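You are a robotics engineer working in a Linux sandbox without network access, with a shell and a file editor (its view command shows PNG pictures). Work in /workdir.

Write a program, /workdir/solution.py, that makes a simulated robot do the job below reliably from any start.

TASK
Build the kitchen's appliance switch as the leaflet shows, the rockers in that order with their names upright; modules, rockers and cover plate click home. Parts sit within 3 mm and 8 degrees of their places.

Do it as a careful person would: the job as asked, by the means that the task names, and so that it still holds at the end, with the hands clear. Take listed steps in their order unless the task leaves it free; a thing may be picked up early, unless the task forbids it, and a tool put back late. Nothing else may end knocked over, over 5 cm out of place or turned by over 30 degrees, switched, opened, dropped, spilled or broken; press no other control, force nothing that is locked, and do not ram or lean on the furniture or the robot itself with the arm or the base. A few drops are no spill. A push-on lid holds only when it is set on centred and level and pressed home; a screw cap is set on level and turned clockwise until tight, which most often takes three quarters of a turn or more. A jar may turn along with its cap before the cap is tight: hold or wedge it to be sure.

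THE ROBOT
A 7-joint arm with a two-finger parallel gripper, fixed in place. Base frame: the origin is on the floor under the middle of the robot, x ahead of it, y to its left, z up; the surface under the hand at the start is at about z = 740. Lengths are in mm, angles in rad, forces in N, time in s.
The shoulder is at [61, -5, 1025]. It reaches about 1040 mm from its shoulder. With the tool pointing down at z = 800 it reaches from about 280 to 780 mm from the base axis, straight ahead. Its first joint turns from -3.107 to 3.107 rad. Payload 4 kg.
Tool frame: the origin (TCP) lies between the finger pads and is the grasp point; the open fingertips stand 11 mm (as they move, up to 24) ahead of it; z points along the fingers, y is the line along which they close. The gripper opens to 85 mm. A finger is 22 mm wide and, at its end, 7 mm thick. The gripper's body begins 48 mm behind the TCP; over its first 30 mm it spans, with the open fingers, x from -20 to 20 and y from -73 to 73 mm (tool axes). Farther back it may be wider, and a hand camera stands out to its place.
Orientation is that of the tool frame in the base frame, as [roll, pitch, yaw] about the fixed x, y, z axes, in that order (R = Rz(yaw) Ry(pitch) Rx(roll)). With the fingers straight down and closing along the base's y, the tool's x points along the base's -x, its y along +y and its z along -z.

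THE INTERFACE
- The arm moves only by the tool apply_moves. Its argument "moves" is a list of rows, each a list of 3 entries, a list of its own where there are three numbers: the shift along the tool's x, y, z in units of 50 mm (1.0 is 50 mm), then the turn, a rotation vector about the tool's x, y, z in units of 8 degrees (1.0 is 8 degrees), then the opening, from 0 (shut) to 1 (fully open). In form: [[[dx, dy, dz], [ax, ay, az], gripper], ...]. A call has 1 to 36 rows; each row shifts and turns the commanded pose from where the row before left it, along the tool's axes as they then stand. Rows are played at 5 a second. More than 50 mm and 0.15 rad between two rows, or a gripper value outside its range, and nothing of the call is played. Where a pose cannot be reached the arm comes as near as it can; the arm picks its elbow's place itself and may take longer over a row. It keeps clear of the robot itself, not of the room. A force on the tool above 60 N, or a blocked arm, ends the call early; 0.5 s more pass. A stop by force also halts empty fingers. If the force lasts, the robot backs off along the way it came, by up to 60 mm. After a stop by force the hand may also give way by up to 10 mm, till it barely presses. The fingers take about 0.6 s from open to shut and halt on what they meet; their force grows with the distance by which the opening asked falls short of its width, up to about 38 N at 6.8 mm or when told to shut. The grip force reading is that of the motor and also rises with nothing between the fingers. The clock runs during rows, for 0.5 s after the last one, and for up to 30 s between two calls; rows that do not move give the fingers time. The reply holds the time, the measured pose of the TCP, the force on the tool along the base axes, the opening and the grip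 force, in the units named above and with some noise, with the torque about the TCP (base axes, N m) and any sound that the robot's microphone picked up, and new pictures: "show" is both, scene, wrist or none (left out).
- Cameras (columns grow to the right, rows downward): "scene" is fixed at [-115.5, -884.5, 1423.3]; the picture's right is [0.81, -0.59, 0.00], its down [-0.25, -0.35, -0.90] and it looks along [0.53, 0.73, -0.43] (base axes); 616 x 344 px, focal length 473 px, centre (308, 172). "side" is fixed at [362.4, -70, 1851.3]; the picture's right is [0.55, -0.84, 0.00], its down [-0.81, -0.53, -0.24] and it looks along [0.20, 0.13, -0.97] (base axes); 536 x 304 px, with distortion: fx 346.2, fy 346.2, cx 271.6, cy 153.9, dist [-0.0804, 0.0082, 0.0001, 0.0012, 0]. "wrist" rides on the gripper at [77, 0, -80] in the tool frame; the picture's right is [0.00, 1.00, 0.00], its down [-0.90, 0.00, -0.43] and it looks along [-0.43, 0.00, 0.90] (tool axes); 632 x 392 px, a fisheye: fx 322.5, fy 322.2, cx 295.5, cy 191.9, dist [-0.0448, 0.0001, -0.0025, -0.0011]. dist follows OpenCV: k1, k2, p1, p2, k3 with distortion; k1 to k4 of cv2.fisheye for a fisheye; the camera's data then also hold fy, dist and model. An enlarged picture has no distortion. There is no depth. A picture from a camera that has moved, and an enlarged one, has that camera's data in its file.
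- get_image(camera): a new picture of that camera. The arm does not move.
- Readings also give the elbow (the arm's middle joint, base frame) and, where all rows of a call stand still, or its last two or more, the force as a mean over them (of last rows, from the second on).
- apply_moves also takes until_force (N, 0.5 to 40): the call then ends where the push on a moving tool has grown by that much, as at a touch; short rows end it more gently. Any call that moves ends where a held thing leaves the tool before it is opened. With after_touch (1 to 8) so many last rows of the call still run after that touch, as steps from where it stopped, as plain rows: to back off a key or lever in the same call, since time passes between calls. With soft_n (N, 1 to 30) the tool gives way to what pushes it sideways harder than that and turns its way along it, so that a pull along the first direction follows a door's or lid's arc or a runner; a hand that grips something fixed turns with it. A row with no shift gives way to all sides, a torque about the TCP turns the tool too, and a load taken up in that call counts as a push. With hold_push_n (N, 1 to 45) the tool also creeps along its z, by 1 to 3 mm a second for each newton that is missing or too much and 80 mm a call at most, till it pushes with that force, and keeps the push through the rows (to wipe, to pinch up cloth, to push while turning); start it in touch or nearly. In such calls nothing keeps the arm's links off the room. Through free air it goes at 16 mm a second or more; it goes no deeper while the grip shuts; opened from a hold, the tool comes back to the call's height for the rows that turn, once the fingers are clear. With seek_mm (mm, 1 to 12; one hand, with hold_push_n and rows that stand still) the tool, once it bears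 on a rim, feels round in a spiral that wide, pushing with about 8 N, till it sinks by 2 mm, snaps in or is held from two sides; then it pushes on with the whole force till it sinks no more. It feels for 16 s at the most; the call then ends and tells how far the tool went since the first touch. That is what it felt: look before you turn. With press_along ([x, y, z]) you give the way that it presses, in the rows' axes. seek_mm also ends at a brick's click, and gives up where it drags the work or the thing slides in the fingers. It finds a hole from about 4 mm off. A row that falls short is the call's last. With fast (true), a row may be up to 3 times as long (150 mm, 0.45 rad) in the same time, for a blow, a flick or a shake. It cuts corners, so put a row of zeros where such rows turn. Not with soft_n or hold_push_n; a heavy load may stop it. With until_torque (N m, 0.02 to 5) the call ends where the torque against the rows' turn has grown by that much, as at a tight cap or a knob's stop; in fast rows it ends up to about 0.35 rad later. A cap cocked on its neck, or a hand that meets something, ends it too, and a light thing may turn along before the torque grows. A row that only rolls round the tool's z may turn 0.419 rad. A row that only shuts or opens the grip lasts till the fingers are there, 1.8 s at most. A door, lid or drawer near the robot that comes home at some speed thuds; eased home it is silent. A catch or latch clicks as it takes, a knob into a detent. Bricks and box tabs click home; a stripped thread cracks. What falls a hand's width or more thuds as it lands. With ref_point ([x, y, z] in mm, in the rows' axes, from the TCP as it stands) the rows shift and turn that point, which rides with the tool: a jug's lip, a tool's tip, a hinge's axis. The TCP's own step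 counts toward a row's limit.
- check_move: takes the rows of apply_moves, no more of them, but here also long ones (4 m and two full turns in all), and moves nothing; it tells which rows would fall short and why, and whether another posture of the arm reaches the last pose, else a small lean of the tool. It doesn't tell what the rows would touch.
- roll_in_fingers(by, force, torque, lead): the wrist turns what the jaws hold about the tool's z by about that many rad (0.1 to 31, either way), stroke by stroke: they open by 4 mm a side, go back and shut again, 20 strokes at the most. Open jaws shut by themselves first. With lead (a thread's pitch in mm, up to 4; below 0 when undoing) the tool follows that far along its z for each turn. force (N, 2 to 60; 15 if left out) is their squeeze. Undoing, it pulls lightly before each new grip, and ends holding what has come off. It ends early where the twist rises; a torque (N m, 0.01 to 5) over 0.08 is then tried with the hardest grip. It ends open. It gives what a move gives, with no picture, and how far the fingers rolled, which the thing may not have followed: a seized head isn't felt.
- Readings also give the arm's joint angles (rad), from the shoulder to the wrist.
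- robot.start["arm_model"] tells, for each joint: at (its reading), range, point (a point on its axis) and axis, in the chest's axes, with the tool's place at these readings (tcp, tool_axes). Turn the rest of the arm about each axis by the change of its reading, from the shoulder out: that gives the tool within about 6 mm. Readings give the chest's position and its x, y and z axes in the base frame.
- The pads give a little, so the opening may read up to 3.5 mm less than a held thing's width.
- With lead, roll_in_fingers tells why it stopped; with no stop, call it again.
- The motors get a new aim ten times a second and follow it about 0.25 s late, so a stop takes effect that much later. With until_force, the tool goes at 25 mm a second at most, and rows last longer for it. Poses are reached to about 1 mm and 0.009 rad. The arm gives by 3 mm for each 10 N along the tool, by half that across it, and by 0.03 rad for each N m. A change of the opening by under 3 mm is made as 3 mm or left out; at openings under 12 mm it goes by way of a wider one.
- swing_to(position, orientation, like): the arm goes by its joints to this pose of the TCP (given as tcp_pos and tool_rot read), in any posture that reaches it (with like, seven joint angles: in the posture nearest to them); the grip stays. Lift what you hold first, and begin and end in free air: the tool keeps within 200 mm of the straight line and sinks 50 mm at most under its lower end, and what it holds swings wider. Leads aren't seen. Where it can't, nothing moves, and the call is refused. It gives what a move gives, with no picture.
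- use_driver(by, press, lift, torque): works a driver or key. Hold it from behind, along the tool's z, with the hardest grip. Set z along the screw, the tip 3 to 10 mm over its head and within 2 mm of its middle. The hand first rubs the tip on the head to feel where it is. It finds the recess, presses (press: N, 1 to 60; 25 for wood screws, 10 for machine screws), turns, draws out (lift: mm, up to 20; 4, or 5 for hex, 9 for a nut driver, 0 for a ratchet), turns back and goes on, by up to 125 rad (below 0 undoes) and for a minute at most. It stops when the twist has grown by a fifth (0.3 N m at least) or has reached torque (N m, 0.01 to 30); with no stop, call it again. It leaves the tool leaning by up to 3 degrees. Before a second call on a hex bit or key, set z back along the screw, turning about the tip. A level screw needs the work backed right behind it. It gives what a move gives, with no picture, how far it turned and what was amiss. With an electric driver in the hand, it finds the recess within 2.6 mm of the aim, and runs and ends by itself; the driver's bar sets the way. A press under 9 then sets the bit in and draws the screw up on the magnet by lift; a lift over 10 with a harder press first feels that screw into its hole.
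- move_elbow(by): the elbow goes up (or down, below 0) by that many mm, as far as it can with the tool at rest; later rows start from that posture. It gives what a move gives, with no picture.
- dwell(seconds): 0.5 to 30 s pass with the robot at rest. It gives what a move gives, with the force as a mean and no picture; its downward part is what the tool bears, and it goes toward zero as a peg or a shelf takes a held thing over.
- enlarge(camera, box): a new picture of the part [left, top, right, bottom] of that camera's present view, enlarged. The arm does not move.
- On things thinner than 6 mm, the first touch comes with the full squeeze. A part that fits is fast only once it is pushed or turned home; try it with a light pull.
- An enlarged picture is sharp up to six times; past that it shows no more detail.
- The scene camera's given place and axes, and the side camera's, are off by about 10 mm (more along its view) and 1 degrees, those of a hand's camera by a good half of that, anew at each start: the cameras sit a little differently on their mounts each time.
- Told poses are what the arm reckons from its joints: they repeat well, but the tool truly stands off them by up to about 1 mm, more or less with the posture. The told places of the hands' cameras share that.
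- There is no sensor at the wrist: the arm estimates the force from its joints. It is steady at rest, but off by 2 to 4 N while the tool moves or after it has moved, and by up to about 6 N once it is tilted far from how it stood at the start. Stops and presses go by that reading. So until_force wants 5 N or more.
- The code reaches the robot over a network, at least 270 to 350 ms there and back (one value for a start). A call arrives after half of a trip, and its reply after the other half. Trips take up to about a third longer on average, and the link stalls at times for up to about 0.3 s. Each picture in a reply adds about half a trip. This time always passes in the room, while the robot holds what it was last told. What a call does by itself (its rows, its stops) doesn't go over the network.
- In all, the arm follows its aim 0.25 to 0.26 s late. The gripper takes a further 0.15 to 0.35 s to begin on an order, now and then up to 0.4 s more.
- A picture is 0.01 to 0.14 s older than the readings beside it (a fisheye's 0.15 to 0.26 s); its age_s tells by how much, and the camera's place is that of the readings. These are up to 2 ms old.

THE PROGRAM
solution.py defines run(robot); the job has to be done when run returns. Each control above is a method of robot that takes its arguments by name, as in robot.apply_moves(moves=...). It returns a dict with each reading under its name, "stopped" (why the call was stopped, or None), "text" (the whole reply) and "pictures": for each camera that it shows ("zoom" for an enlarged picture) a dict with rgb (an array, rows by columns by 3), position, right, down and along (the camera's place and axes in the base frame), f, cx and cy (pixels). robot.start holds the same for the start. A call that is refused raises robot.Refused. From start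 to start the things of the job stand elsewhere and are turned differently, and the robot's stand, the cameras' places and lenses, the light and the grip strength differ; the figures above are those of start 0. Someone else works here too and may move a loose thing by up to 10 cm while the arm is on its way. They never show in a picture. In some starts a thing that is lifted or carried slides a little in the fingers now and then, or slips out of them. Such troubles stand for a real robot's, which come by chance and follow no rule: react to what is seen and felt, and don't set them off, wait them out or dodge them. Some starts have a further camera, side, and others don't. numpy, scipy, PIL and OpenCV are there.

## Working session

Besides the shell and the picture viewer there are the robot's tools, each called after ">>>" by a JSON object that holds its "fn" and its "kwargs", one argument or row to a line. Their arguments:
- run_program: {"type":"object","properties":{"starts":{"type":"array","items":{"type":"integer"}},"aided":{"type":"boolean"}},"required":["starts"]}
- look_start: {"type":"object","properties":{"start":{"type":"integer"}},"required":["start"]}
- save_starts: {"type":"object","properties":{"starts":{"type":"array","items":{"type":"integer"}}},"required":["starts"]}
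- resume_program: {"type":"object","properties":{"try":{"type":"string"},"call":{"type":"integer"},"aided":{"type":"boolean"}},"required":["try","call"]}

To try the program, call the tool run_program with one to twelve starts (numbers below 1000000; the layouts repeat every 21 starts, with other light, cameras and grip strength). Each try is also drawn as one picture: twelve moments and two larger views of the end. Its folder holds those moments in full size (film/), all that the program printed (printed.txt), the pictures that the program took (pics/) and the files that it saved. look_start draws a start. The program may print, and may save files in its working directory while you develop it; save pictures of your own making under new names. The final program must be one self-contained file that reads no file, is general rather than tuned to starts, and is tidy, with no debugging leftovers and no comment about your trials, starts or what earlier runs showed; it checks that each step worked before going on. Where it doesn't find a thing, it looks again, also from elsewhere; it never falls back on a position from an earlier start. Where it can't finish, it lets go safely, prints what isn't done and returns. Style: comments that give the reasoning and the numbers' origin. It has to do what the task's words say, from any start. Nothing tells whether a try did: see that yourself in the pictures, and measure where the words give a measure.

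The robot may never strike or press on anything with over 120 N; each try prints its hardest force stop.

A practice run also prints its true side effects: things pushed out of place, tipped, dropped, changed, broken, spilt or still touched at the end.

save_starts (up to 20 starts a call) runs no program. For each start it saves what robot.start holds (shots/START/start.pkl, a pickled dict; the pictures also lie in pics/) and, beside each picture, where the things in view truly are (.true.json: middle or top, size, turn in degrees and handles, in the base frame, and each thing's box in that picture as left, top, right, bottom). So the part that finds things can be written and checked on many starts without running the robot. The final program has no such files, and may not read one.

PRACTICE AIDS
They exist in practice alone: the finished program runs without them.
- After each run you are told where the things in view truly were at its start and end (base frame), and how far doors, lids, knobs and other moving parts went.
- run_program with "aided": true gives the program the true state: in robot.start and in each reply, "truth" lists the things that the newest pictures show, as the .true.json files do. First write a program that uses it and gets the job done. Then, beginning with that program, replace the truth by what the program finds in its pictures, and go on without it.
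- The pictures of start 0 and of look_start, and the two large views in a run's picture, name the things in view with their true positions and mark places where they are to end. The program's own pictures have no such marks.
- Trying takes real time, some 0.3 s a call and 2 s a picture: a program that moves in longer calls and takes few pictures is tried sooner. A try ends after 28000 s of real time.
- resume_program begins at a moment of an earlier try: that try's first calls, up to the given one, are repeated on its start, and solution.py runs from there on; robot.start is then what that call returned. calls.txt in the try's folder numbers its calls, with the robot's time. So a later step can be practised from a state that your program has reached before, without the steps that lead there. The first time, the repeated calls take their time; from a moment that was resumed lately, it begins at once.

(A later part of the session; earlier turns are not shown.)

View /workdir/dev/a.png

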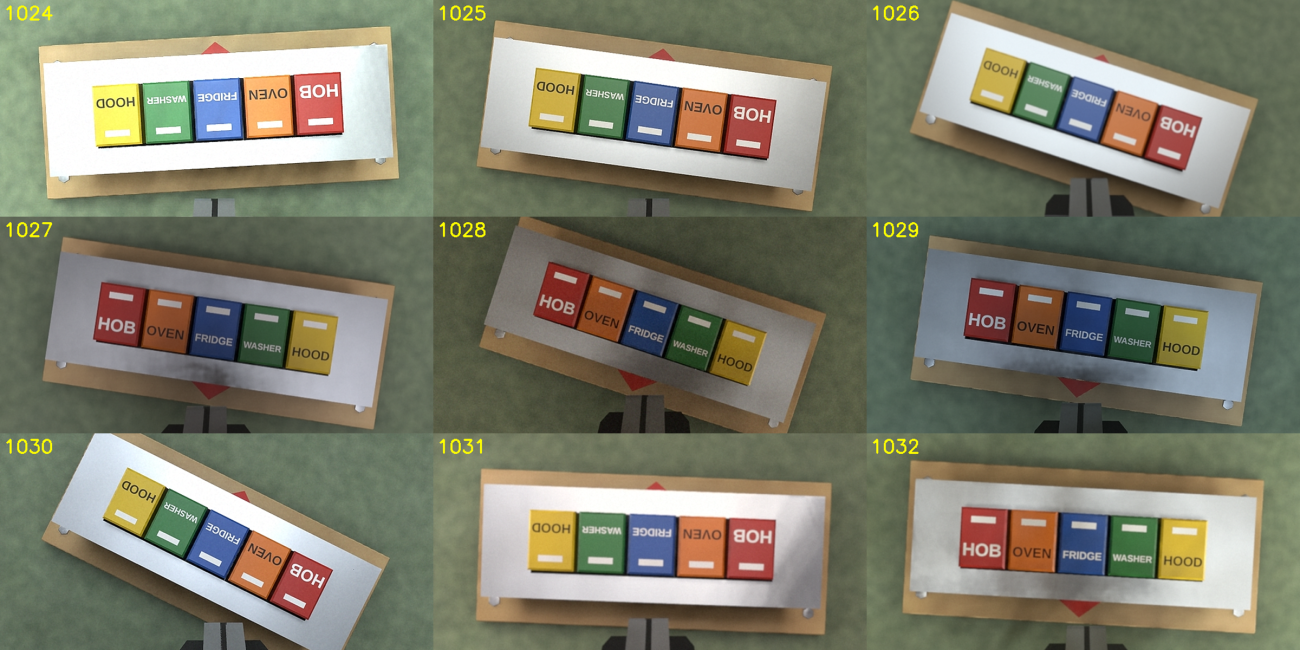

